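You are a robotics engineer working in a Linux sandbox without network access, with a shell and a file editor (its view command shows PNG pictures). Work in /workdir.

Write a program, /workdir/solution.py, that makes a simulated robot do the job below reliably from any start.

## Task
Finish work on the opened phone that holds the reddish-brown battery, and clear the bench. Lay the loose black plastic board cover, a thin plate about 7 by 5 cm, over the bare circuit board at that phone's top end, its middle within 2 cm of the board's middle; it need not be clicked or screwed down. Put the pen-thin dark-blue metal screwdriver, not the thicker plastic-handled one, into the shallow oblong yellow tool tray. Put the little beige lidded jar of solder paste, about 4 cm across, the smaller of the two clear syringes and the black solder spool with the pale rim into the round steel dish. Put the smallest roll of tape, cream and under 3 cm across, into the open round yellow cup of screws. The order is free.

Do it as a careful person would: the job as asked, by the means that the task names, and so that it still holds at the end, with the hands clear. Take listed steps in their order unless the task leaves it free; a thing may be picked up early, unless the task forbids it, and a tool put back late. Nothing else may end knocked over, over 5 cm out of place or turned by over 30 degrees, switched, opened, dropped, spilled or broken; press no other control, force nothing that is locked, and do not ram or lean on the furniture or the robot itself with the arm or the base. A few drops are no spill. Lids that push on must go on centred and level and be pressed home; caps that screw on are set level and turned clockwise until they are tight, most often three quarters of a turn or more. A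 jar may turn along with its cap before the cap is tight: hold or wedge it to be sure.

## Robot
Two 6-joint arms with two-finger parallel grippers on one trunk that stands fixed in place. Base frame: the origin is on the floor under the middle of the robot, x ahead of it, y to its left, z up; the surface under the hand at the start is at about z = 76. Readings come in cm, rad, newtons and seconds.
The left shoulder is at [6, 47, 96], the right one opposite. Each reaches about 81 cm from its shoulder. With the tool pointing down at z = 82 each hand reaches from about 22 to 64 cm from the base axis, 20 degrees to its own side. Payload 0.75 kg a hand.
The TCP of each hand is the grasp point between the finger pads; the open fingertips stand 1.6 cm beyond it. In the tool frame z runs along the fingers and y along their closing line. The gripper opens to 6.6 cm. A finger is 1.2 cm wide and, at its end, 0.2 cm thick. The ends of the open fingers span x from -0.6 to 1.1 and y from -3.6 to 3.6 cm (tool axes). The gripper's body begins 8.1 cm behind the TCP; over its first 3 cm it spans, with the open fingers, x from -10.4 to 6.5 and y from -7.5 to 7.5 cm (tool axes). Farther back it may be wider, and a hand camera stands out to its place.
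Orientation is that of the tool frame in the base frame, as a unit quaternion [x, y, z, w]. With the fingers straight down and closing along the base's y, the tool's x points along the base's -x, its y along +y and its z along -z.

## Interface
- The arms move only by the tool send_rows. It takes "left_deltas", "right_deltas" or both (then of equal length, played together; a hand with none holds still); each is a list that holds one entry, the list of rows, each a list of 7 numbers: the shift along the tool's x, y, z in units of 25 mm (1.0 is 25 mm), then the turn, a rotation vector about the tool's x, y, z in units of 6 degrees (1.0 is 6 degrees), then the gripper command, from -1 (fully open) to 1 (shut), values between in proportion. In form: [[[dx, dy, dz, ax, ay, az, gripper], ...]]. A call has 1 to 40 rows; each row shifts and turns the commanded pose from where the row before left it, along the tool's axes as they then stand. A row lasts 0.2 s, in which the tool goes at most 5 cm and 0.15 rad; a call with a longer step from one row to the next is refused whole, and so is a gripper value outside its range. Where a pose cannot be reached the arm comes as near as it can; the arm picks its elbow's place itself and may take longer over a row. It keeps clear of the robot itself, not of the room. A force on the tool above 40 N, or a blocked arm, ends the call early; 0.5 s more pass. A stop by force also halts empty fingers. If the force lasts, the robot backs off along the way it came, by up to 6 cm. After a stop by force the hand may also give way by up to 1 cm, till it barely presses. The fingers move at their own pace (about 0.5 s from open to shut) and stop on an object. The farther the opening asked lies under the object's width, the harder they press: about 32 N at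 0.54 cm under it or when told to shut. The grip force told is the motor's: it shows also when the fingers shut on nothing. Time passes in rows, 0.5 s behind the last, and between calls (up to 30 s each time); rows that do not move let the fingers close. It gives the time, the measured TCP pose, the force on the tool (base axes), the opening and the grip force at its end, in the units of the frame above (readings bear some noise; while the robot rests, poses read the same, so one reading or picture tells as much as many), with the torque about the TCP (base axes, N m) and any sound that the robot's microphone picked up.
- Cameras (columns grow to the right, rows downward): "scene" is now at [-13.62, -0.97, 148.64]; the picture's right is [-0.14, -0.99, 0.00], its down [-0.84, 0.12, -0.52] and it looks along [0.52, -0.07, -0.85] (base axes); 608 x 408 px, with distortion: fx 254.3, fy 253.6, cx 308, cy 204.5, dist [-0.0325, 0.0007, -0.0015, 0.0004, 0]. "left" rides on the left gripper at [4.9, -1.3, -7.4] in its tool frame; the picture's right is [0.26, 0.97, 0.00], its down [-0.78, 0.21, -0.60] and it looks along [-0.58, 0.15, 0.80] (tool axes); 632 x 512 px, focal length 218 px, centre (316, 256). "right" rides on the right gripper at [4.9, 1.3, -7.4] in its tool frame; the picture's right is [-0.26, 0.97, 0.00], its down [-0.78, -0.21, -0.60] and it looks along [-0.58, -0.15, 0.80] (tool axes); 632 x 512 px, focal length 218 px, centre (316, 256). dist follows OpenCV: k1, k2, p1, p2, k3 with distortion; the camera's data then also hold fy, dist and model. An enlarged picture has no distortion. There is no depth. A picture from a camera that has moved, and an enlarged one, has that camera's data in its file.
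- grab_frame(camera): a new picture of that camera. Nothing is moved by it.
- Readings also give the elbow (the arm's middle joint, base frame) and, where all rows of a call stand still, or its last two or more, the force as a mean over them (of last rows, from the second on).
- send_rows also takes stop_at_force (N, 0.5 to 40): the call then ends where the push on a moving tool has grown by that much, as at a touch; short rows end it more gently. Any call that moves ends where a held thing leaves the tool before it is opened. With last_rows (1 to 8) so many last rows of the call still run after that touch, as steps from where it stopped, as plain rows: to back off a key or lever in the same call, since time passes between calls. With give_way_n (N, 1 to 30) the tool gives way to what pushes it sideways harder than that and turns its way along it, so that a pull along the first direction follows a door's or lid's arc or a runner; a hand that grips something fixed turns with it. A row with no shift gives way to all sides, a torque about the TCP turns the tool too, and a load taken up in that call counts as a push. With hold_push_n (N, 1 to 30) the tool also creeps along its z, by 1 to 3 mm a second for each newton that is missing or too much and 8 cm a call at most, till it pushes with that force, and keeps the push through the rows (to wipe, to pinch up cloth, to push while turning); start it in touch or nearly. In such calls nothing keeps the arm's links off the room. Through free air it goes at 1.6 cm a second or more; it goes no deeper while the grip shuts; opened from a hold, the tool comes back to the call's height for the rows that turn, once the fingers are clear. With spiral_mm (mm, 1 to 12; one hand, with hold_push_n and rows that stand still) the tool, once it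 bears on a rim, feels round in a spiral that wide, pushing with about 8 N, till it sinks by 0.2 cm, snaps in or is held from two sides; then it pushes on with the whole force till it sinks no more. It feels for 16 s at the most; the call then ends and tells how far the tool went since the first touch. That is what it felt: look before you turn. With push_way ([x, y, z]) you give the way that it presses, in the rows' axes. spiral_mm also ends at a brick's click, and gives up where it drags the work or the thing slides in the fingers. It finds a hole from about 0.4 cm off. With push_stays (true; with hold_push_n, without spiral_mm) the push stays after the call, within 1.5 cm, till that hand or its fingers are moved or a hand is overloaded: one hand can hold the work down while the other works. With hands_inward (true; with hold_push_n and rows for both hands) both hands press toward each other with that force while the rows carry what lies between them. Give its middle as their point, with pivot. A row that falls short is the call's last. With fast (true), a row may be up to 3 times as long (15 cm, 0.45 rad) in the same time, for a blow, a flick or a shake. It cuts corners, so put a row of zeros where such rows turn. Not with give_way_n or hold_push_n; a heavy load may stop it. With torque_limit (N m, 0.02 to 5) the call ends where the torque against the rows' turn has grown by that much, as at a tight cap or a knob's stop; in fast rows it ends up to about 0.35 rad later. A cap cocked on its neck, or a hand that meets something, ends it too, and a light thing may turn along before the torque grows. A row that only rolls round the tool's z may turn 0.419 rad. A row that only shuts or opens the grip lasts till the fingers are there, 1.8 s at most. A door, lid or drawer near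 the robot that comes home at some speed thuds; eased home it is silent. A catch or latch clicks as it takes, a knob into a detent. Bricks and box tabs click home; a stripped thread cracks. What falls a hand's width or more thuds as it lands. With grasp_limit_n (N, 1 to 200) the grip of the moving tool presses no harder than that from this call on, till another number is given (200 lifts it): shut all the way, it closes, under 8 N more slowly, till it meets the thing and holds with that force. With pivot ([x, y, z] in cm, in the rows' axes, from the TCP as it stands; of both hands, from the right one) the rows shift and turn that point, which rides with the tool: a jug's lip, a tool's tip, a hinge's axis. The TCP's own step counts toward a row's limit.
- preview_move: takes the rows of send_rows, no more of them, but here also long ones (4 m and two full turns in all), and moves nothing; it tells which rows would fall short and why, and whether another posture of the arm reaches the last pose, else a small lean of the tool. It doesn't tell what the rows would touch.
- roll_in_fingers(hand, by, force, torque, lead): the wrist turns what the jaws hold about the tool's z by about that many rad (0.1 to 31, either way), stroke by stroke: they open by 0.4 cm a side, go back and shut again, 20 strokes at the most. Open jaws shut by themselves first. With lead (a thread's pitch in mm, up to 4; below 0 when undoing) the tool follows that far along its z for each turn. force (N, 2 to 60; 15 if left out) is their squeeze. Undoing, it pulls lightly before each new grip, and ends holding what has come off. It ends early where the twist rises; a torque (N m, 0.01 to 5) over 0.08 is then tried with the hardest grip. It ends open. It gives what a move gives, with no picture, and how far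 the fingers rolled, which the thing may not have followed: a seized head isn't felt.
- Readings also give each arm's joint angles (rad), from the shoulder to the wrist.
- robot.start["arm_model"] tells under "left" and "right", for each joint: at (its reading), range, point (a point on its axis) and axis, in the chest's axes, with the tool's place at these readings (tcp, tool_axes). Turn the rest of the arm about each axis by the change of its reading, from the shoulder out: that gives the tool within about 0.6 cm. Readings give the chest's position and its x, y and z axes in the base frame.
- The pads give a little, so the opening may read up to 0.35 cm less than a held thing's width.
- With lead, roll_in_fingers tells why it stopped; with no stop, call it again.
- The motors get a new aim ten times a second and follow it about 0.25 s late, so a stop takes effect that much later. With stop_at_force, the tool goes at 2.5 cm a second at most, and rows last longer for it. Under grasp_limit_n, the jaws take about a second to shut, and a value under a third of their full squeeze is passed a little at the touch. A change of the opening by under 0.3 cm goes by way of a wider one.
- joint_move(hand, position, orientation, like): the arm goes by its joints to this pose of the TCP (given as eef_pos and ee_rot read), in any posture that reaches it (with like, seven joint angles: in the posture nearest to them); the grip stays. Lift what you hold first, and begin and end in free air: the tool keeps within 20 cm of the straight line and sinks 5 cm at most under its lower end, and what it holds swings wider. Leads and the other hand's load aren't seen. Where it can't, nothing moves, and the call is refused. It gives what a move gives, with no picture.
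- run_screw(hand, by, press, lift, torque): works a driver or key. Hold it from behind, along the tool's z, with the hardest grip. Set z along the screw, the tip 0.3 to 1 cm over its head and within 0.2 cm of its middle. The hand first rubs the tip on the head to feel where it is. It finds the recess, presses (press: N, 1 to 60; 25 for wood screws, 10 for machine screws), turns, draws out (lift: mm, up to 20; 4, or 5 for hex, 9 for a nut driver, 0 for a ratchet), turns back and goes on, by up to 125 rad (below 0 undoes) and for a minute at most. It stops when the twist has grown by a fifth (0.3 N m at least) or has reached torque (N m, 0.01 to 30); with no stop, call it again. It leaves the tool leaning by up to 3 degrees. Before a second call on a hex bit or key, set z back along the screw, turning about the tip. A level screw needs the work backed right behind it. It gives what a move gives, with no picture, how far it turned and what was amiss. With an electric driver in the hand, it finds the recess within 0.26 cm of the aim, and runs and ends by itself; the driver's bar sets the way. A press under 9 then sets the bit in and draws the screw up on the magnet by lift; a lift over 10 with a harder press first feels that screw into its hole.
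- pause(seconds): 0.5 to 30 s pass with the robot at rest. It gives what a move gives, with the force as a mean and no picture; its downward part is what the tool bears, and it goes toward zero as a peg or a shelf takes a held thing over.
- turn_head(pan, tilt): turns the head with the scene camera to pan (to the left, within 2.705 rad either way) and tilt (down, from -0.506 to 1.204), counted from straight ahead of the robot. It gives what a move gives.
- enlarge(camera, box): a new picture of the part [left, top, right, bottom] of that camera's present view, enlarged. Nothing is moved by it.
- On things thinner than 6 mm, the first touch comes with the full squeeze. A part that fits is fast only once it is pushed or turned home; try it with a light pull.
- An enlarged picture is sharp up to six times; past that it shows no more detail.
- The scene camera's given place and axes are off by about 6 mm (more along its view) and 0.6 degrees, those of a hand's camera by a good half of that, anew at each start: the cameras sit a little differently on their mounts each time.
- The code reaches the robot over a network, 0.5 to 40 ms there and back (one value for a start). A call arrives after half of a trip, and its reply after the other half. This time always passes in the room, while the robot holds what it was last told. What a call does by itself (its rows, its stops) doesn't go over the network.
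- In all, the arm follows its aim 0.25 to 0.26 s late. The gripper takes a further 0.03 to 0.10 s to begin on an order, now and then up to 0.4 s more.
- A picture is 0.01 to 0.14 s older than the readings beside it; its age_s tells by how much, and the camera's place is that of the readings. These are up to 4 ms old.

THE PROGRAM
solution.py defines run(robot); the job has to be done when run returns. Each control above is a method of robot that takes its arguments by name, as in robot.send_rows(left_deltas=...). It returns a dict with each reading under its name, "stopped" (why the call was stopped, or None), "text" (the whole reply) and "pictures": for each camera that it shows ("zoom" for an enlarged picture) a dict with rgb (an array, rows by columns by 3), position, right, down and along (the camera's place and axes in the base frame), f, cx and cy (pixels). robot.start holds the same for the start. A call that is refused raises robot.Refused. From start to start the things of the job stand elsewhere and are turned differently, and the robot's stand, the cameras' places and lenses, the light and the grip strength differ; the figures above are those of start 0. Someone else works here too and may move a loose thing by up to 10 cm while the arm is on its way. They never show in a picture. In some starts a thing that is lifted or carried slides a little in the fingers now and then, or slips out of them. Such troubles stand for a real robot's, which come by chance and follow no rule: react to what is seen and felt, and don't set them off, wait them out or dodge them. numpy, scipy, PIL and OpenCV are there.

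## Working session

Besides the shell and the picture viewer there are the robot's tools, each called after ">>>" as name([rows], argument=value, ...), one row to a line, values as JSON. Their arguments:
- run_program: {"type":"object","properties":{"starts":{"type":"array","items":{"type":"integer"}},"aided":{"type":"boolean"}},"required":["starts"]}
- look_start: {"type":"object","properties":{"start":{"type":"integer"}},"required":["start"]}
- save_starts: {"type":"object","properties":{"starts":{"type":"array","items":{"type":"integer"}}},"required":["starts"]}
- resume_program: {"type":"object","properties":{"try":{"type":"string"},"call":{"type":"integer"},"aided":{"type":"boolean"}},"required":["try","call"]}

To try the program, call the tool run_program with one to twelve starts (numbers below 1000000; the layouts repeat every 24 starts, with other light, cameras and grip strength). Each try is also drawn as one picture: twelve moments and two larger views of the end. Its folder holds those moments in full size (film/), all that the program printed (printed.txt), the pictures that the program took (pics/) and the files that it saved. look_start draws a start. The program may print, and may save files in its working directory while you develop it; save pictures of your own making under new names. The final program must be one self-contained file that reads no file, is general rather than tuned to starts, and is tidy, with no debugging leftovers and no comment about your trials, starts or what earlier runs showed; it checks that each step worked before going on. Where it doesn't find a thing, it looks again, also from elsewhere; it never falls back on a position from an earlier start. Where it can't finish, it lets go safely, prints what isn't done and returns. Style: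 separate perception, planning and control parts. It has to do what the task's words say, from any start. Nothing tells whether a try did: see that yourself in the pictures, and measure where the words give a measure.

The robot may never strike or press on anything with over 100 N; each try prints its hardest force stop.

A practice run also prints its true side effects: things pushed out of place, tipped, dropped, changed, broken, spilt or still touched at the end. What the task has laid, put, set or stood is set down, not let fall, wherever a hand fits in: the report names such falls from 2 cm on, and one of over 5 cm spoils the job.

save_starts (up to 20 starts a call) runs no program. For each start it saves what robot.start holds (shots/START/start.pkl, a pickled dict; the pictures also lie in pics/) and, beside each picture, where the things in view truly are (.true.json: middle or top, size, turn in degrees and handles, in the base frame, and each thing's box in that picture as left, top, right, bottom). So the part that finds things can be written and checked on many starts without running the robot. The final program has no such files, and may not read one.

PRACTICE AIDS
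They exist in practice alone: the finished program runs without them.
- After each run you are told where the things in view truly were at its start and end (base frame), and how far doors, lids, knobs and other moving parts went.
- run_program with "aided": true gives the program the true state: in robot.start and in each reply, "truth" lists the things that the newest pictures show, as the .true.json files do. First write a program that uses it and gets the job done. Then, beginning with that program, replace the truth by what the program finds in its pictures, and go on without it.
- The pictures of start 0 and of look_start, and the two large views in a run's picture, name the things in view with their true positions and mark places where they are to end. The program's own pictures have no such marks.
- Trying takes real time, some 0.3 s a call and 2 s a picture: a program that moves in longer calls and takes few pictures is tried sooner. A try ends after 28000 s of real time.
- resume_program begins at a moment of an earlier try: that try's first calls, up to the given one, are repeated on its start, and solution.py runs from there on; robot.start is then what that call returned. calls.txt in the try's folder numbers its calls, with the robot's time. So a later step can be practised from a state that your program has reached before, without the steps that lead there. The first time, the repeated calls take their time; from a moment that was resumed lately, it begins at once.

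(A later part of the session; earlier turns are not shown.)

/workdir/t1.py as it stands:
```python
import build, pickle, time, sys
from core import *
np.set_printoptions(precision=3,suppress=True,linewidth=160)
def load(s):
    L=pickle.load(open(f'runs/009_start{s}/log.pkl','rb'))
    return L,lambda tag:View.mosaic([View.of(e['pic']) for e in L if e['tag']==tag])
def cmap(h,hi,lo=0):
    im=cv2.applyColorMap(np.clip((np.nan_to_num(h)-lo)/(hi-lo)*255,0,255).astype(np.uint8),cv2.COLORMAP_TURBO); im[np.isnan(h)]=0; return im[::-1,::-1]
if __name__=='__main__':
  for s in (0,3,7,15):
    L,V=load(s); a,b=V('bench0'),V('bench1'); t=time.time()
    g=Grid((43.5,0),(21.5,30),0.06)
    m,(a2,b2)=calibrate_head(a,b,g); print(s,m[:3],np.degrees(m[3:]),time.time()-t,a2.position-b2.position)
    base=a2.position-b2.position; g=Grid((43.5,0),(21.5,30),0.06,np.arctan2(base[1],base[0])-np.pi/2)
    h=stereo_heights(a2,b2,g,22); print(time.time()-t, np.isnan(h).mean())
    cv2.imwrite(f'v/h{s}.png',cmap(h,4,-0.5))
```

View /workdir/v/a.png

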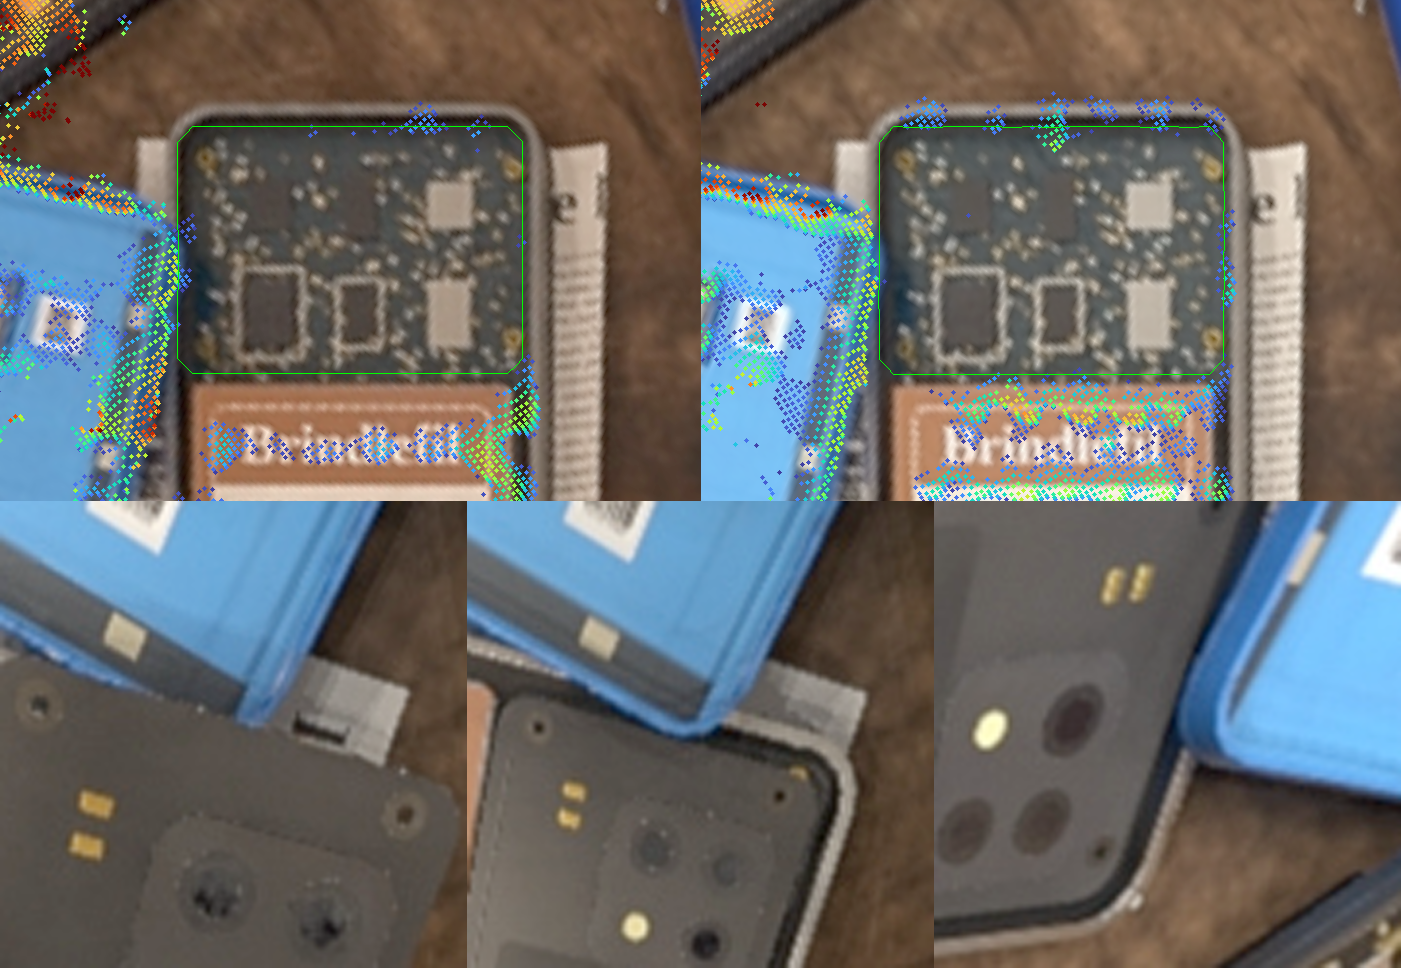

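```bash
cd /workdir && wc -l src/*.py harness.py st.py && cat src/a_head.py src/b_views.py src/c_edges.py
```

```text
  105 src/a_head.py
  286 src/b_views.py
   77 src/c_edges.py
  140 src/d_kinds.py
  189 src/e_find.py
   91 src/f_hand.py
  135 src/g_model.py
  249 src/h_plan.py
  207 src/i_control.py
   89 src/j_job.py
   83 harness.py
   26 st.py
 1677 total
"""Finish the opened phone and clear the repair bench with a two-armed robot.

The file has four parts:
  perception  head-camera stereo, finding things, fixing the hand's true pose by its camera
  planning    arm kinematics, clearance, choice of hand, grasp, place and way
  control     friction-compensated arm moves, guarded descents and the grippers
  job         the six pick-and-place steps, each checked and repeated where it failed

Lengths are in cm, angles in rad, poses are 4 x 4 matrices in the base frame.
"""
from dataclasses import dataclass, replace
from functools import cached_property
from itertools import product

import cv2
import numpy as np
from scipy import ndimage
from scipy.spatial.transform import Rotation

BENCH_Z = 76.0
BENCH_MIDDLE, BENCH_HALF = (43.5, 0.0), (22.5, 32.0)   # the part that the hands can reach
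UP = np.array([0.0, 0.0, 1.0])
HANDS = ("left", "right")
DOWN = np.diag([-1.0, 1.0, -1.0])   # the fingers point down and close along y


class Trouble(Exception):
    """A step did not work out; it may be tried again."""


# ======================================================================================
# Geometry
# ======================================================================================

def turn(vector):
    """Rotation matrix of a rotation vector."""
    return cv2.Rodrigues(np.asarray(vector, float))[0]


def turns(axis, angles):
    return Rotation.from_rotvec(np.multiply.outer(angles, axis)).as_matrix()


def turn_vector(rotation):
    return Rotation.from_matrix(rotation).as_rotvec()


def pose_of(position, rotation=None):
    """The pose, or the stack of poses, with that position and rotation."""
    rotation = np.eye(3) if rotation is None else rotation
    pose = np.zeros(np.broadcast_shapes(np.shape(position)[:-1], rotation.shape[:-2]) + (4, 4))
    pose[..., :3, :3], pose[..., :3, 3], pose[..., 3, 3] = rotation, position, 1
    return pose


def inverse(pose):
    rotation = pose[:3, :3].T
    return pose_of(-rotation @ pose[:3, 3], rotation)


def carry(pose, points):
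    """Points of a frame, given in the frame that its pose is given in."""
    return np.asarray(points, float) @ pose[:3, :3].T + pose[:3, 3]


def carry_all(poses, points):
    """The points under each of a stack of poses."""
    return points @ poses[:, :3, :3].transpose(0, 2, 1) + poses[:, None, :3, 3]


def shifted(pose, shift):
    return pose_of(pose[..., :3, 3] + shift, pose[..., :3, :3])


def pose_gap(start, end):
    """Distance and angle between two poses."""
    return (np.linalg.norm(end[:3, 3] - start[:3, 3]),
            np.linalg.norm(turn_vector(start[:3, :3].T @ end[:3, :3])))


def between(start, end, part):
    twist = turn_vector(start[:3, :3].T @ end[:3, :3])
    return pose_of(start[:3, 3] + part * (end[:3, 3] - start[:3, 3]),
                   start[:3, :3] @ turn(part * twist))


def line_of(start, end, stride=1.0):
    """Poses on the straight way from start to end; 1 cm counts as much as 0.04 rad."""
    distance, angle = pose_gap(start, end)
    count = int(max(distance, angle / 0.04) / stride) + 1
    return np.array([between(start, end, part) for part in np.linspace(0, 1, count + 1)])


def unit(vectors):
    return vectors / np.linalg.norm(vectors, axis=-1, keepdims=True)


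def heading(angle):
    return np.array([np.cos(angle), np.sin(angle), 0.0])


def wrapped(angle, period=2 * np.pi):
    return (angle + period / 2) % period - period / 2


# ======================================================================================
# Perception: pictures, top views and stereo
# ======================================================================================

class Grid:
    """A level raster. Its rows run along the heading `angle`, its columns to the left."""

    def __init__(self, centre, half_size, step, angle=0.0):
        self.step = step
        self.shape = tuple(2 * int(round(half / step)) + 1 for half in half_size)
        axes = step * np.column_stack([heading(angle + np.pi / 2)[:2], heading(angle)[:2]])
        middle = (np.array(self.shape[::-1]) - 1) / 2
        self.matrix = np.eye(3)
        self.matrix[:2, :2] = axes
        self.matrix[:2, 2] = np.asarray(centre[:2]) - axes @ middle

    def points(self, cells, z=BENCH_Z):
        """Base-frame points of (column, row) cells."""
        flat = np.asarray(cells, float) @ self.matrix[:2, :2].T + self.matrix[:2, 2]
        return np.concatenate([flat, np.broadcast_to(z, flat.shape[:-1])[..., None]], -1)

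    def cells(self, points):
        back = np.linalg.inv(self.matrix)
        return np.asarray(points)[..., :2] @ back[:2, :2].T + back[:2, 2]

    def all_points(self, z=BENCH_Z):
        return self.points(np.moveaxis(np.indices(self.shape)[::-1], 0, -1), z)

    def sample(self, layer, points):
        """The layer's values in the cells nearest to the points."""
        cells = np.rint(self.cells(points)).astype(int)
        return layer[np.clip(cells[..., 1], 0, self.shape[0] - 1),
                     np.clip(cells[..., 0], 0, self.shape[1] - 1)]


@dataclass(frozen=True, eq=False)
class View:
    """A picture with its pinhole camera; `free` marks the pixels that show the room."""
    rgb: np.ndarray
    lens: np.ndarray
    pose: np.ndarray
    free: np.ndarray

    @classmethod
    def of(cls, picture):
        lens = np.array([[picture["f"], 0, picture["cx"] - 0.5],
                         [0, picture["f"], picture["cy"] - 0.5], [0, 0, 1]])
        axes = np.column_stack([picture[name] for name in ("right", "down", "along")])
        pose = pose_of(picture["position"], Rotation.from_matrix(axes).as_matrix())
        rgb = np.ascontiguousarray(picture["rgb"], np.uint8)
        return cls(rgb, lens, pose, np.full(rgb.shape[:2], 255, np.uint8))

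    @classmethod
    def mosaic(cls, tiles):
        """One view out of enlargements that were taken from the same place."""
        focal = min(tile.lens[0, 0] for tile in tiles)
        lens = np.diag([focal, focal, 1.0])
        corners = np.vstack([
            np.array([[0, 0, 1], [*tile.free.shape[::-1], 1]]) @ (lens @ np.linalg.inv(tile.lens)).T
            for tile in tiles])[:, :2]
        lens[:2, 2] = -corners.min(0)
        size = tuple(np.ptp(corners, axis=0).astype(int))
        rgb, free = np.zeros((size[1], size[0], 3), np.uint8), np.zeros(size[::-1], np.uint8)
        for tile in tiles:
            warp = (lens @ tile.pose[:3, :3].T @ tiles[0].pose[:3, :3] @ np.linalg.inv(tile.lens))
            inside = cv2.warpPerspective(tile.free, warp, size)
            inside = cv2.erode(inside, np.ones((5, 5), np.uint8)) == 255
            rgb[inside] = cv2.warpPerspective(tile.rgb, warp, size, flags=cv2.INTER_CUBIC)[inside]
            free[inside] = 255
        return cls(rgb, lens, tiles[0].pose, free)

    @property
    def position(self):
        return self.pose[:3, 3]

    def at(self, pose):
        return replace(self, pose=pose)

    def nudged(self, step):
        return self.at(self.pose @ pose_of(step[:3], turn(step[3:])))

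    def project(self, points):
        local = carry(inverse(self.pose), points) @ self.lens.T
        return local[..., :2] / np.maximum(local[..., 2:], 1e-3)

    def rays(self, pixels):
        local = (np.asarray(pixels, float) - self.lens[:2, 2]) / self.lens[0, 0]
        return np.concatenate([local, np.ones_like(local[..., :1])], -1) @ self.pose[:3, :3].T

    def hit(self, pixels, z=BENCH_Z):
        """Where the pixels' rays meet the level z."""
        rays = self.rays(pixels)
        return self.position + rays * ((z - self.position[2]) / rays[..., 2])[..., None]

    def slide(self, points, z):
        """The points, moved along their lines of sight to the level z."""
        rays = np.asarray(points) - self.position
        return self.position + rays * ((z - self.position[2]) / rays[..., 2])[..., None]

    def top_view(self, grid, z=BENCH_Z):
        """The picture laid on the level z, and the cells that it covers."""
        lift = np.vstack([grid.matrix[:2], [0, 0, z]]) - np.outer(self.position, [0, 0, 1])
        warp = self.lens @ self.pose[:3, :3].T @ lift
        rows, columns = grid.shape
        middle = grid.points([columns / 2, rows / 2], z)
        scale = grid.step * self.lens[0, 0] / np.linalg.norm(middle - self.position)
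        rgb = cv2.GaussianBlur(self.rgb, (0, 0), 0.35 * scale) if scale > 1.5 else self.rgb
        flags = cv2.INTER_LINEAR | cv2.WARP_INVERSE_MAP
        seen = cv2.warpPerspective(self.free, warp, (columns, rows), flags=flags) == 255
        seen &= warp[2, 0] * np.arange(columns) + warp[2, 1] * np.arange(rows)[:, None] > -warp[2, 2]
        return cv2.warpPerspective(rgb, warp, (columns, rows), flags=flags), seen


def texture(rgb, fine=0.7, coarse=4.0):
    """The picture's detail, freed of its light and shade and evened in contrast."""
    grey = np.log(cv2.cvtColor(rgb, cv2.COLOR_RGB2GRAY).astype(np.float32) + 12)
    detail = cv2.GaussianBlur(grey, (0, 0), fine) - cv2.GaussianBlur(grey, (0, 0), coarse)
    return detail / np.sqrt(cv2.GaussianBlur(detail * detail, (0, 0), coarse) + 0.02 ** 2)


def peak_of(scores):
    """(column, row) of the highest score, to a fraction of a cell; None on the border."""
    column, row = cv2.minMaxLoc(scores)[3]
    if not (0 < row < scores.shape[0] - 1 and 0 < column < scores.shape[1] - 1):
        return None
    near = scores[row - 1:row + 2, column - 1:column + 2].astype(float)
    slope = np.array([near[1, 2] - near[1, 0], near[2, 1] - near[0, 1]]) / 2
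    mixed = (near[2, 2] + near[0, 0] - near[0, 2] - near[2, 0]) / 4
    bend = np.array([[near[1, 0] + near[1, 2] - 2 * near[1, 1], mixed],
                     [mixed, near[0, 1] + near[2, 1] - 2 * near[1, 1]]])
    if np.linalg.eigvalsh(bend)[1] > -1e-6:
        return None
    return np.array([column, row]) - np.clip(np.linalg.solve(bend, slope), -1, 1)


def match_patches(first, second, grid, half, reach, stride, least=0.55):
    """Bench-level points where two views show the same patch of texture."""
    (one, seen_one), (other, seen_other) = first.top_view(grid), second.top_view(grid)
    one, other = texture(one), texture(other)
    window = np.ones((2 * half + 1, 2 * half + 1), np.uint8)
    usable = cv2.erode((seen_one & seen_other).astype(np.uint8), window)
    usable &= cv2.cornerMinEigenVal(one, 2 * half + 1) > 0.004
    edge = half + reach
    pairs = []
    for row in range(edge, grid.shape[0] - edge, stride):
        for column in range(edge, grid.shape[1] - edge, stride):
            if not usable[row, column]:
                continue
            scores = cv2.matchTemplate(
                other[row - edge:row + edge + 1, column - edge:column + edge + 1],
                one[row - half:row + half + 1, column - half:column + half + 1],
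                cv2.TM_CCOEFF_NORMED)
            peak = peak_of(scores) if scores.max() > least else None
            if peak is not None:
                pairs.append([(column, row), peak + (column - reach, row - reach)])
    points = grid.points(np.reshape(pairs, (-1, 2, 2)))
    return points[:, 0], points[:, 1]


def robust_fit(misfit, spread, scales, start=None, below=1.0):
    """Parameters near zero (within `spread`) that make most rows of misfit() small.

    Rows larger than the scale count ever less; negative entries may be `below` times as large.
    """
    guess = np.zeros(len(spread)) if start is None else start.copy()
    for scale in scales:
        for _ in range(3):
            errors = misfit(guess)
            slopes = np.stack([(misfit(guess + step) - errors).ravel()
                               for step in np.diag(spread) * 1e-3], 1) * 1e3
            size = np.sum(np.where(errors < 0, errors / below, errors) ** 2, 1) / scale ** 2
            weights = np.repeat((1 + size) ** -2 / scale ** 2, errors.shape[1])
            normal = slopes.T @ (slopes * weights[:, None]) + np.eye(len(spread))
            pull = slopes.T @ (weights * errors.ravel()) + guess / spread
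            guess = guess - spread * np.linalg.solve(normal, pull)
    return guess


def pair_misfit(left, right, pixels_left, pixels_right):
    """How far matched rays miss each other on the bench: across and along the baseline."""
    gap = right.hit(pixels_right) - left.hit(pixels_left)
    along = unit(left.position - right.position)
    return gap @ np.column_stack([np.cross(UP, along), along])


def calibrate_head(pairs):
    """The head camera's error on its mount, as a step along its own axes.

    Each pair of views is from one tilt and two pans, and there are two tilts. A pair's rays must
    meet, and for the bare bench they must meet at its level; much lies above that, nothing below.
    """
    spread, error = np.array([0.5, 0.5, 0.9, 0.007, 0.007, 0.007]), np.zeros(6)
    for step, reach, stride, scales in ((0.16, 14, 12, (0.5, 0.2, 0.1, 0.05)),
                                        (0.07, 5, 16, (0.05, 0.03, 0.02, 0.02))):
        grid, matches = Grid(BENCH_MIDDLE, BENCH_HALF, step), []
        for pair in pairs:
            left, right = (view.nudged(error) for view in pair)
            here, there = match_patches(left, right, grid, 9, reach, stride)
            matches.append((left.project(here), right.project(there)))
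        if sum(len(pixels) for pixels, _ in matches) < 200:
            raise Trouble("the head camera's views of the bench do not match")

        def misfit(trial):
            return np.concatenate([pair_misfit(left.nudged(trial), right.nudged(trial), *pixels)
                                   for (left, right), pixels in zip(pairs, matches)])

        error = robust_fit(misfit, spread, scales, error, below=np.array([1.0, 3.0]))
    return error


def disparities(left, right, least, count):
    """By how many columns each pixel lies further left in the right picture; NaN if unsure.

    Each picture is given as its pixels and the mask of those that show something.
    """
    margin = count + max(least, 0)
    pictures = [np.pad(np.clip(128 + 45 * texture(rgb, 0.6, 6.0), 0, 255).astype(np.uint8),
                       ((0, 0), (margin, 8))) for rgb, _ in (left, right)]
    matcher = cv2.StereoSGBM_create(
        minDisparity=least, numDisparities=count, blockSize=5, P1=400, P2=3200, disp12MaxDiff=1,
        preFilterCap=63, uniquenessRatio=12, speckleWindowSize=120, speckleRange=1)
    shift = (matcher.compute(*pictures)[:, margin:-8] / 16).astype(np.float32)
    seen_left, seen_right = (cv2.erode(seen.astype(np.uint8), np.ones((17, 17), np.uint8))
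                             for _, seen in (left, right))
    sure = (shift >= least) & (seen_left > 0)
    one, other = texture(left[0]), texture(right[0])
    rows, columns = np.indices(shift.shape, np.float32)

    def mean(layer):
        return cv2.GaussianBlur(layer, (0, 0), 2.5)

    slope = cv2.Sobel(one, cv2.CV_32F, 1, 0, scale=1 / 8)
    for _ in range(2):
        moved = cv2.remap(other, columns - shift, rows, cv2.INTER_CUBIC)
        aim = shift * slope * slope + (moved - one) * slope
        better = mean(aim * sure) / (mean(slope * slope * sure) + 1e-6)
        shift = np.where(np.abs(better - shift) < 0.7, better, shift)
    moved = cv2.remap(other, columns - shift, rows, cv2.INTER_CUBIC)
    sure &= cv2.remap(seen_right, columns - shift, rows, cv2.INTER_NEAREST) > 0
    sure &= mean(one * moved) > 0.7 * np.sqrt(mean(one * one) * mean(moved * moved))
    sure &= mean(slope * slope) > 0.004
    return np.where(sure, shift, np.nan)


def bench_heights(left, right, grid, highest=22.0):
    """Height over the bench of what each cell of the left top view shows; NaN if unsure.

    The grid's columns must run along the line from the right camera to the left one.
    """
    base, above = np.linalg.norm(left.position - right.position), left.position[2] - BENCH_Z
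    count = 16 * int(np.ceil((base * highest / (above - highest) / grid.step + 4) / 16))
    mirrored = [[np.ascontiguousarray(layer[:, ::-1]) for layer in view.top_view(grid)]
                for view in (left, right)]
    shift = disparities(*mirrored, -3, count)[:, ::-1] * grid.step
    return above * shift / (base + shift)


def room_points(left, right, focal=560.0, nearest=35.0, farthest=140.0):
    """The points of the room that two views agree on."""
    base = np.linalg.norm(right.position - left.position)
    across = unit(right.position - left.position)
    down = unit(np.cross(left.pose[:3, 2] + right.pose[:3, 2], across))
    axes = np.column_stack([across, down, np.cross(across, down)])
    size = int(1.7 * focal), int(1.5 * focal)
    lens = np.array([[focal, 0, size[0] / 2], [0, focal, size[1] / 2], [0, 0, 1]])
    pictures = []
    for view in (left, right):
        warp = lens @ axes.T @ view.pose[:3, :3] @ np.linalg.inv(view.lens)
        pictures.append((cv2.warpPerspective(view.rgb, warp, size),
                         cv2.warpPerspective(view.free, warp, size) == 255))
    least = int(focal * base / farthest)
    shift = disparities(*pictures, least, 16 * int((focal * base / nearest - least) / 16 + 1))
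    rows, columns = np.nonzero(np.isfinite(shift))
    rays = np.column_stack([columns, rows, np.ones(len(rows))]) @ (axes @ np.linalg.inv(lens)).T
    return left.position + rays * (focal * base / shift[rows, columns])[:, None]


def without_strays(points, cell, least):
    """The points that have at least so many others in the cells round them."""
    cells = np.floor((points - points.min(0)) / cell).astype(int)
    counts = np.zeros(cells.max(0) + 1, np.float32)
    np.add.at(counts, tuple(cells.T), 1)
    near = 27 * ndimage.uniform_filter(counts, 3, mode="constant")
    return points[(near[tuple(cells.T)] >= least) & (counts[tuple(cells.T)] >= least / 10)]


# ======================================================================================
# Perception: colours and edges
# ======================================================================================

# The darker third of the bench's wood, in the light that all colours below are given for.
WOOD = np.array([72.0, 54.0, 37.0])


def darker_third(top_view):
    rgb, seen = top_view
    return np.maximum(np.percentile(rgb[seen], 30, axis=0), 1)


def shade_and_hue(rgb):
    red, green, blue = np.moveaxis(np.log(np.asarray(rgb, np.float32) + 10), -1, 0)
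    return np.stack([(red + green + blue) / 3, red - green, blue - green], -1)


@dataclass(frozen=True)
class Colour:
    """A colour, with how far its brightness and its hue may stray (as log ratios)."""
    rgb: tuple
    shade_spread: float
    hue_spread: float

    def likeness(self, shades, gain):
        """How well (0 to 1) pixels fit, in a camera whose channels have that gain and clip."""
        off = shades - shade_and_hue(np.minimum(gain * self.rgb, 255))
        off /= np.float32([self.shade_spread, self.hue_spread, self.hue_spread])
        return 1 / (1 + np.sum(off * off, -1) ** 2)


class Edges:
    """Scores lines in space by the colour steps that a view shows across them."""

    def __init__(self, view, blur=0.9):
        self.view = view
        smooth = cv2.GaussianBlur(np.sqrt(view.rgb.astype(np.float32) + 4), (0, 0), blur)
        free = (view.free > 0)[..., None]
        self.steps = [cv2.Sobel(smooth, cv2.CV_32F, *order, scale=blur / 8) * free
                      for order in ((1, 0), (0, 1))]

    def strength(self, pieces):
        """Edge strength (0 to 1) of short pieces, given as (trials, count, 2 ends, 3)."""
        ends = self.view.project(pieces).astype(np.float32)
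        middle, along = ends.mean(-2), ends[..., 1, :] - ends[..., 0, :]
        along /= np.linalg.norm(along, axis=-1, keepdims=True) + 1e-9
        right, down = (cv2.remap(step, middle, None, cv2.INTER_LINEAR) for step in self.steps)
        across = np.linalg.norm(right * along[..., 1:] - down * along[..., :1], axis=-1)
        lengthwise = np.linalg.norm(right * along[..., :1] + down * along[..., 1:], axis=-1)
        clean = np.maximum(across - lengthwise, 0)
        return clean / (clean + 0.5)


def pieces_of(corners, spacing=0.25):
    """A line through the corners, cut into short pieces."""
    cut = []
    for start, end in zip(corners[:-1], corners[1:]):
        count = int(np.ceil(np.linalg.norm(np.subtract(end, start)) / spacing))
        points = np.linspace(start, end, count + 1)
        cut.append(np.stack([points[:-1], points[1:]], 1))
    return np.concatenate(cut)


def climb(score, reach, step, rounds=4):
    """The parameters within `reach` of zero with the best score: a raster, then finer ones."""
    best, reach, step = np.zeros(len(reach)), np.array(reach, float), np.array(step, float)
    for _ in range(rounds):
        axes = [np.arange(-count, count + 1) * by for count, by in zip(np.rint(reach / step), step)]
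        trials = best + np.stack(np.meshgrid(*axes, indexing="ij"), -1).reshape(-1, len(best))
        parts = np.array_split(trials, len(trials) // 500 + 1)
        scores = np.concatenate([score(part) for part in parts])
        best = trials[np.argmax(scores)]
        reach, step = np.minimum(reach, step / 2), step / 2
    return best, scores.max()
```

```bash
cd /workdir && cat src/d_kinds.py src/e_find.py
```

```text
# ======================================================================================
# Perception: what the things look like
# ======================================================================================

CHARCOAL = Colour((64, 57, 53), 0.45, 0.11)
BLACK = Colour((32, 26, 22), 0.75, 0.35)
DARK = Colour((52, 48, 44), 0.65, 0.25)
GREY = Colour((165, 148, 138), 0.45, 0.12)
STEEL = Colour((165, 152, 140), 0.55, 0.13)
CREAM = Colour((225, 200, 172), 0.42, 0.16)
WHITE = Colour((245, 230, 205), 0.35, 0.16)
BEIGE = Colour((180, 150, 115), 0.35, 0.15)
GREEN = Colour((130, 150, 118), 0.45, 0.16)
RED_BROWN = Colour((172, 106, 70), 0.3, 0.16)
DARK_BLUE = Colour((24, 46, 112), 0.5, 0.4)
YELLOW = Colour((178, 120, 45), 0.4, 0.22)
OLIVE = Colour((146, 108, 42), 0.4, 0.22)


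def ring(inner, outer):
    return lambda x, y: (np.hypot(x, y) >= inner) & (np.hypot(x, y) <= outer)


def strip(back, front, right, left):
    return lambda x, y: (x >= back) & (x <= front) & (y >= right) & (y <= left)


def bars(back, front, inner, outer):
    """The area from `back` to `front` along x that lies `inner` to `outer` off the x axis."""
    return lambda x, y: (x >= back) & (x <= front) & (np.abs(y) >= inner) & (np.abs(y) <= outer)


def border(half_length, half_width, breadth):
    return lambda x, y: np.abs(np.maximum(np.abs(x) - half_length, np.abs(y) - half_width)
                               + breadth / 2) <= breadth / 2


def circle(radius, z):
    angles = np.linspace(0, 2 * np.pi, int(24 + 8 * radius))
    return pieces_of([radius * heading(angle) + z * UP for angle in angles], 1.0)


def oblong(back, front, half_width, z, corner=0.3):
    return pieces_of([(x, y, z) for x, y in [
        (back + corner, half_width), (front - corner, half_width), (front, half_width - corner),
        (front, corner - half_width), (front - corner, -half_width), (back + corner, -half_width),
        (back, corner - half_width), (back, half_width - corner), (back + corner, half_width)]], 0.4)


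def profile(*corners):
    """Both flanks of a rod, from (x, radius) corners."""
    flank = pieces_of([(x, radius, 0) for x, radius in corners], 0.2)
    return np.concatenate([flank, flank * [1, -1, 1]])


@dataclass(frozen=True, eq=False)
class Kind:
    """A kind of thing in its own frame: x along it, z up from its underside or a rod's axis."""
    name: str
    face: float              # height of the face that shows from above
    paint: tuple             # (area, colour, weight); under 0 where the face lacks the colour
    lines: tuple             # the edges that show
    period: float = 0.0      # the least turn that leaves it the same; 0 if it is round
    radius: float = 0.0      # of a rod that lies on its side; 0 for all else
    least: float = 0.2       # the lowest score of a true sighting
    least_edges: float = 0.0

    @cached_property
    def outline(self):
        return np.concatenate(self.lines)

    @cached_property
    def reach(self):
        return np.linalg.norm(self.outline[..., :2], axis=-1).max()

    @cached_property
    def bounds(self):
        return self.outline.min((0, 1)), self.outline.max((0, 1))

    def rise(self, pitch):
        """How high the origin lies over the level that the thing rests on."""
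        low, high = self.bounds
        return self.radius + max(-low[0] * np.sin(pitch), -high[0] * np.sin(pitch))


COVER = Kind(
    "board cover", 0.2, least=0.36, period=np.pi,
    paint=((strip(-3.3, 3.3, -2.0, 2.0), CHARCOAL, 1), (strip(-3.3, 3.3, 2.0, 2.35), CHARCOAL, 1),
           (strip(-3.3, 3.3, -2.35, -2.0), CHARCOAL, 1), (border(4.1, 3.1, 0.4), CHARCOAL, -0.5)),
    lines=(oblong(-3.45, 3.45, 2.47, 0.2),))
SCREWDRIVER = Kind(
    "screwdriver", 0.0, least=0.42, period=2 * np.pi, radius=0.5,
    paint=((bars(0.9, 4.6, 0, 0.3), DARK_BLUE, 1), (bars(-2.2, 0.3, 0, 0.25), DARK_BLUE, 1),
           (bars(-2.5, 5.0, 0.8, 1.2), DARK_BLUE, -1), (bars(5.0, 5.8, 0, 0.4), DARK_BLUE, -0.5),
           (bars(-3.8, -2.8, 0, 0.4), DARK_BLUE, -0.5), (bars(-1.1, -0.8, 0, 0.4), DARK_BLUE, -0.2)),
    lines=(profile((5.3, 0), (5.0, 0.48), (3.0, 0.48), (0.9, 0.38), (0.4, 0.45), (-1.4, 0.47),
                   (-2.0, 0.25), (-2.5, 0.2), (-2.5, 0)), profile((4.82, 0), (4.8, 0.4))))
SYRINGE = Kind(
    "small syringe", 0.0, least=0.47, period=2 * np.pi, radius=0.5,
    paint=((bars(-2.0, 0.3, 0.2, 0.4), GREY, 1), (bars(0.9, 2.3, 0, 0.35), GREY, 1),
           (bars(-1.6, 2.3, 0.7, 1.0), GREY, -1), (bars(-2.3, -1.9, 0.5, 0.75), GREY, 0.5),
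           (bars(-3.3, -2.6, 0.6, 1.0), GREY, -0.5), (bars(-1.8, 0.3, 0, 0.1), WHITE, 0.5)),
    lines=(profile((3.3, 0.1), (2.8, 0.12), (2.4, 0.48), (-1.85, 0.48), (-1.9, 0.82), (-2.25, 0.82),
                   (-2.3, 0.15), (-2.6, 0.15), (-2.65, 0.42), (-2.95, 0.35), (-3.05, 0)),))
TAPE = Kind(
    "small tape roll", 1.1, least=0.5,
    paint=((ring(1.1, 1.32), CREAM, 1), (ring(0, 0.95), CREAM, -1), (ring(1.6, 1.9), CREAM, -0.3)),
    lines=(circle(1.33, 1.1), circle(1.08, 1.1)))
SPOOL = Kind(
    "solder spool", 2.3, least=0.4,
    paint=((ring(1.52, 1.9), CREAM, 1), (ring(0, 1.35), BLACK, 1)),
    lines=(circle(1.95, 2.3), circle(1.48, 2.3)))
JAR = Kind(
    "solder paste jar", 2.9, least=0.3,
    paint=((ring(0, 1.05), WHITE, 1), (ring(1.13, 1.27), GREEN, 0.5), (ring(1.37, 1.58), BEIGE, 1),
           (ring(1.9, 2.3), WHITE, -0.3)),
    lines=(circle(1.62, 2.85), circle(1.3, 2.9), circle(1.13, 2.9)))
PHONE = Kind(
    "opened phone", 0.7, least=0.3, period=2 * np.pi,
    paint=((bars(-5.4, -3.7, 0, 2.9), RED_BROWN, 1), (bars(1.3, 2.3, 0, 2.9), RED_BROWN, 1),
           (bars(-2.9, 0.4, 0, 2.2), WHITE, 0.5), (bars(3.0, 7.6, 0, 3.2), DARK, 1),
           (bars(-7.7, -6.0, 0, 3.2), DARK, 1)),
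    lines=(oblong(-8.15, 8.15, 3.75, 0.75, 0.6), oblong(-5.65, 2.45, 3.15, 0.7, 0.1)))
TRAY = Kind(
    "tool tray", 1.4, least=0.3, period=np.pi,
    paint=((border(5.1, 4.1, 0.45), YELLOW, 1), (border(6.2, 5.2, 0.5), YELLOW, -0.5)),
    lines=(oblong(-5.1, 5.1, 4.13, 1.4, 0.45), oblong(-4.78, 4.78, 3.78, 1.4)))
DISH = Kind(
    "steel dish", 3.5, least=0.28,
    paint=((ring(0, 4.8), STEEL, 1), (ring(4.0, 4.8), STEEL, 1), (ring(5.3, 6.0), STEEL, -1)),
    lines=(circle(5.0, 3.5),))
CUP = Kind(
    "screw cup", 1.7, least=0.12,
    paint=((ring(0, 3.1), OLIVE, 1), (ring(2.4, 3.1), OLIVE, 1), (ring(3.6, 4.2), OLIVE, -1)),
    lines=(circle(3.25, 3.4), circle(2.95, 0.0)))

DESTINATIONS = (PHONE, TRAY, DISH, CUP)
FLOORS = {DISH: 0.15, CUP: 0.3}


# ======================================================================================
# Perception: finding things
# ======================================================================================

@dataclass(frozen=True, eq=False)
class Thing:
    """A thing where it was seen."""
    kind: Kind
    position: np.ndarray
    yaw: float = 0.0
    pitch: float = 0.0
    score: float = 0.0

    @property
    def pose(self):
        return pose_of(self.position, turn(self.yaw * UP) @ turn([0, -self.pitch, 0]))

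    @property
    def level(self):
        """The z of what it rests on."""
        return self.position[2] - self.kind.rise(self.pitch)

    def outside(self, points):
        """How far points lie outside the thing, seen from above; under 0 within it."""
        local = ((points - self.position) @ turn(self.yaw * UP))[..., :2]
        if not self.kind.period:
            return np.linalg.norm(local, axis=-1) - self.kind.reach
        low, high = self.kind.bounds
        return np.maximum(low[:2] - local, local - high[:2]).max(-1)

    def changed(self, change):
        """The thing shifted by change[:3], turned by change[3] and pitched up by change[4]."""
        return replace(self, position=self.position + change[:3], yaw=self.yaw + change[3],
                       pitch=self.pitch + change[4])

    def outlines(self, changes, eye):
        """The thing's edges, as they show from the eye, after each of the changes."""
        positions = self.position + changes[:, :3]
        yaws, pitches = self.yaw + changes[:, 3], self.pitch + changes[:, 4]
        along = np.column_stack([np.cos(yaws) * np.cos(pitches), np.sin(yaws) * np.cos(pitches),
                                 np.sin(pitches)])
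        across = unit(np.cross(eye - positions if self.kind.radius else UP, along))
        axes = np.stack([along, across, np.cross(along, across)], 1)
        corners = self.kind.outline.reshape(-1, 3) @ axes + positions[:, None]
        return corners.reshape(len(changes), -1, 2, 3)


class Finder:
    """Finds things in views of one moment: by colour in the first view, then by edges."""

    def __init__(self, views, gain, centre, half_size):
        self.view, self.gain = views[0], gain
        self.edges = [Edges(view) for view in views]
        self.centre, self.half_size = centre, half_size

    def find(self, kind, level_under):
        """The best sighting of that kind of thing, or None."""
        sightings = []
        for rough in self.by_colour(kind):
            thing = self.laid(rough, level_under(rough))
            thing = self.snap(thing, 0.3 + 0.12 * min(kind.reach, 5.0))
            if kind.radius:
                thing = self.snap(self.pitched(thing), 0.15)
            sightings.append(replace(thing, score=thing.score * rough.score))
        self.info = sightings
        best = max(sightings, key=lambda thing: thing.score, default=None)
        return best if best is not None and best.score >= kind.least else None

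    def by_colour(self, kind):
        """The few places and turns at which the first view has the kind's colours."""
        grid = Grid(self.centre, self.half_size, 0.07 + 0.015 * kind.reach)
        height = BENCH_Z + kind.radius + kind.face
        rgb, seen = self.view.top_view(grid, height)
        shades = shade_and_hue(rgb)
        likeness = {colour: np.where(seen, colour.likeness(shades, self.gain), np.float32(0.4))
                    for _, colour, _ in kind.paint}
        offsets = Grid((0, 0), [kind.reach + 1.2] * 2, grid.step).all_points(0.0)
        best, yaws = np.full(grid.shape, -np.inf, np.float32), np.zeros(grid.shape)
        for yaw in np.arange(0, kind.period or 0.1, np.radians(10)):
            x, y = offsets @ heading(yaw), offsets @ heading(yaw + np.pi / 2)
            fit = 0
            for area, colour, weight in kind.paint:
                inside = area(x, y).astype(np.float32)
                part = cv2.filter2D(likeness[colour], -1, inside / inside.sum(),
                                    borderType=cv2.BORDER_CONSTANT)
                fit = fit + abs(weight) * np.log(0.03 + (part if weight > 0 else 1 - part))
            yaws[fit > best] = yaw
            best = np.maximum(best, fit)
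        best = np.exp(best / sum(abs(weight) for _, _, weight in kind.paint))
        peaks = best == cv2.dilate(best, np.ones((2 * int(1.0 / grid.step) + 1,) * 2, np.uint8))
        rows, columns = np.nonzero(peaks & (best > max(0.4, 0.7 * best.max())))
        order = np.argsort(-best[rows, columns])[:5]
        return [Thing(kind, grid.points((column, row), height - kind.face), yaws[row, column],
                      score=best[row, column]) for row, column in zip(rows[order], columns[order])]

    def laid(self, thing, level):
        """The thing, moved along the line of sight till it rests on the level."""
        face = thing.position + thing.kind.face * UP
        moved = self.view.slide(face, face[2] + level - thing.level)
        return replace(thing, position=thing.position + moved - face)

    def strength(self, thing, changes):
        edges = self.edges[0]
        return edges.strength(thing.outlines(changes, edges.view.position)).mean(-1)

    def support(self, thing):
        """How well (0 to 1) the views show each part of the thing's outline."""
        strengths = np.mean([edges.strength(thing.outlines(np.zeros((1, 5)), edges.view.position))[0]
                             for edges in self.edges], axis=0)
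        parts = [part.mean() for part in np.array_split(strengths, 10)]
        return np.exp(np.mean(np.log(np.add(parts, 0.02))))

    def snap(self, thing, reach):
        """The thing, moved on its level by up to `reach` onto its edges, and scored by them."""
        def changes(trials):
            return np.insert(trials, [2, 3], 0, axis=1)

        twist = min(0.1, reach / 3) if thing.kind.period else 0.0
        best, _ = climb(lambda trials: self.strength(thing, changes(trials)),
                        [reach, reach, twist], [0.14, 0.14, 0.22 / thing.kind.reach])
        thing = thing.changed(changes(best[None])[0])
        return replace(thing, score=self.support(thing))

    def pitched(self, rod):
        """A level rod with one end raised as far as its length in the picture calls for."""
        sight = rod.position - self.view.position
        sight /= sight[2]

        def changes(trials):
            rises = np.array([rod.kind.rise(pitch) - rod.kind.radius for pitch in trials[:, 1]])
            shifts = np.outer(rises, sight) + np.outer(trials[:, 0], heading(rod.yaw))
            sideways = sight @ heading(rod.yaw + np.pi / 2) * np.tan(trials[:, 1])
            return np.column_stack([shifts, np.arcsin(np.clip(sideways, -1, 1)), trials[:, 1]])

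        best, _ = climb(lambda trials: self.strength(rod, changes(trials)) - 0.1 * np.abs(trials[:, 1]),
                        [0.75, 0.4], [0.15, 0.08])
        return rod.changed(changes(best[None])[0])


class Survey:
    """What two calibrated views of the head camera tell of the bench."""

    def __init__(self, left, right):
        self.view = left
        base = left.position - right.position
        self.grid = Grid(BENCH_MIDDLE, BENCH_HALF, 0.06, np.arctan2(-base[0], base[1]))
        self.heights = bench_heights(left, right, self.grid)
        heights, spots = self.heights[::2, ::2], self.grid.all_points()[::2, ::2]
        known = heights > -0.6
        self.points = without_strays(
            left.slide(spots[known], BENCH_Z + np.maximum(heights[known], 0)), 0.3, 14)
        self.gain = darker_third(left.top_view(Grid(BENCH_MIDDLE, (20, 28), 0.2))) / WOOD
        self.finder = Finder((left, right), self.gain, BENCH_MIDDLE, BENCH_HALF)
        self.things = {}

    def seen_height(self, points):
        """Height over the bench of what hides these points of it from the head."""
        return self.grid.sample(self.heights, points)

    def find(self, kind):
        if kind not in self.things:
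            self.things[kind] = self.finder.find(kind, self.level_under)
        return self.things[kind]

    def vessels(self):
        """The bare vessels, in whose walls and floors stereo can't be trusted."""
        return [vessel for vessel in map(self.find, FLOORS) if vessel is not None]

    def level_under(self, thing):
        """The z of the surface round the thing."""
        if thing.kind in DESTINATIONS:
            return BENCH_Z
        for vessel in self.vessels():
            if vessel.outside(thing.position) < 0:
                return vessel.level + FLOORS[vessel.kind]
        band = self.points[np.abs(thing.outside(self.points) - 0.8) < 0.4, 2]
        level = np.median(band) if len(band) > 20 else BENCH_Z
        return level if level > BENCH_Z + 0.4 else BENCH_Z

    def points_without(self, things):
        """The stereo points above the bench whose lines of sight pass clear of the things."""
        points = self.points[self.points[:, 2] > BENCH_Z + 0.4]
        for thing in things:
            top = carry(thing.pose, thing.kind.outline)[..., 2].max() + thing.kind.radius
            for z in np.linspace(thing.level, top, 4):
                points = points[thing.outside(self.view.slide(points, z)) > 0.5]
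        return without_strays(points, 0.3, 24)
```

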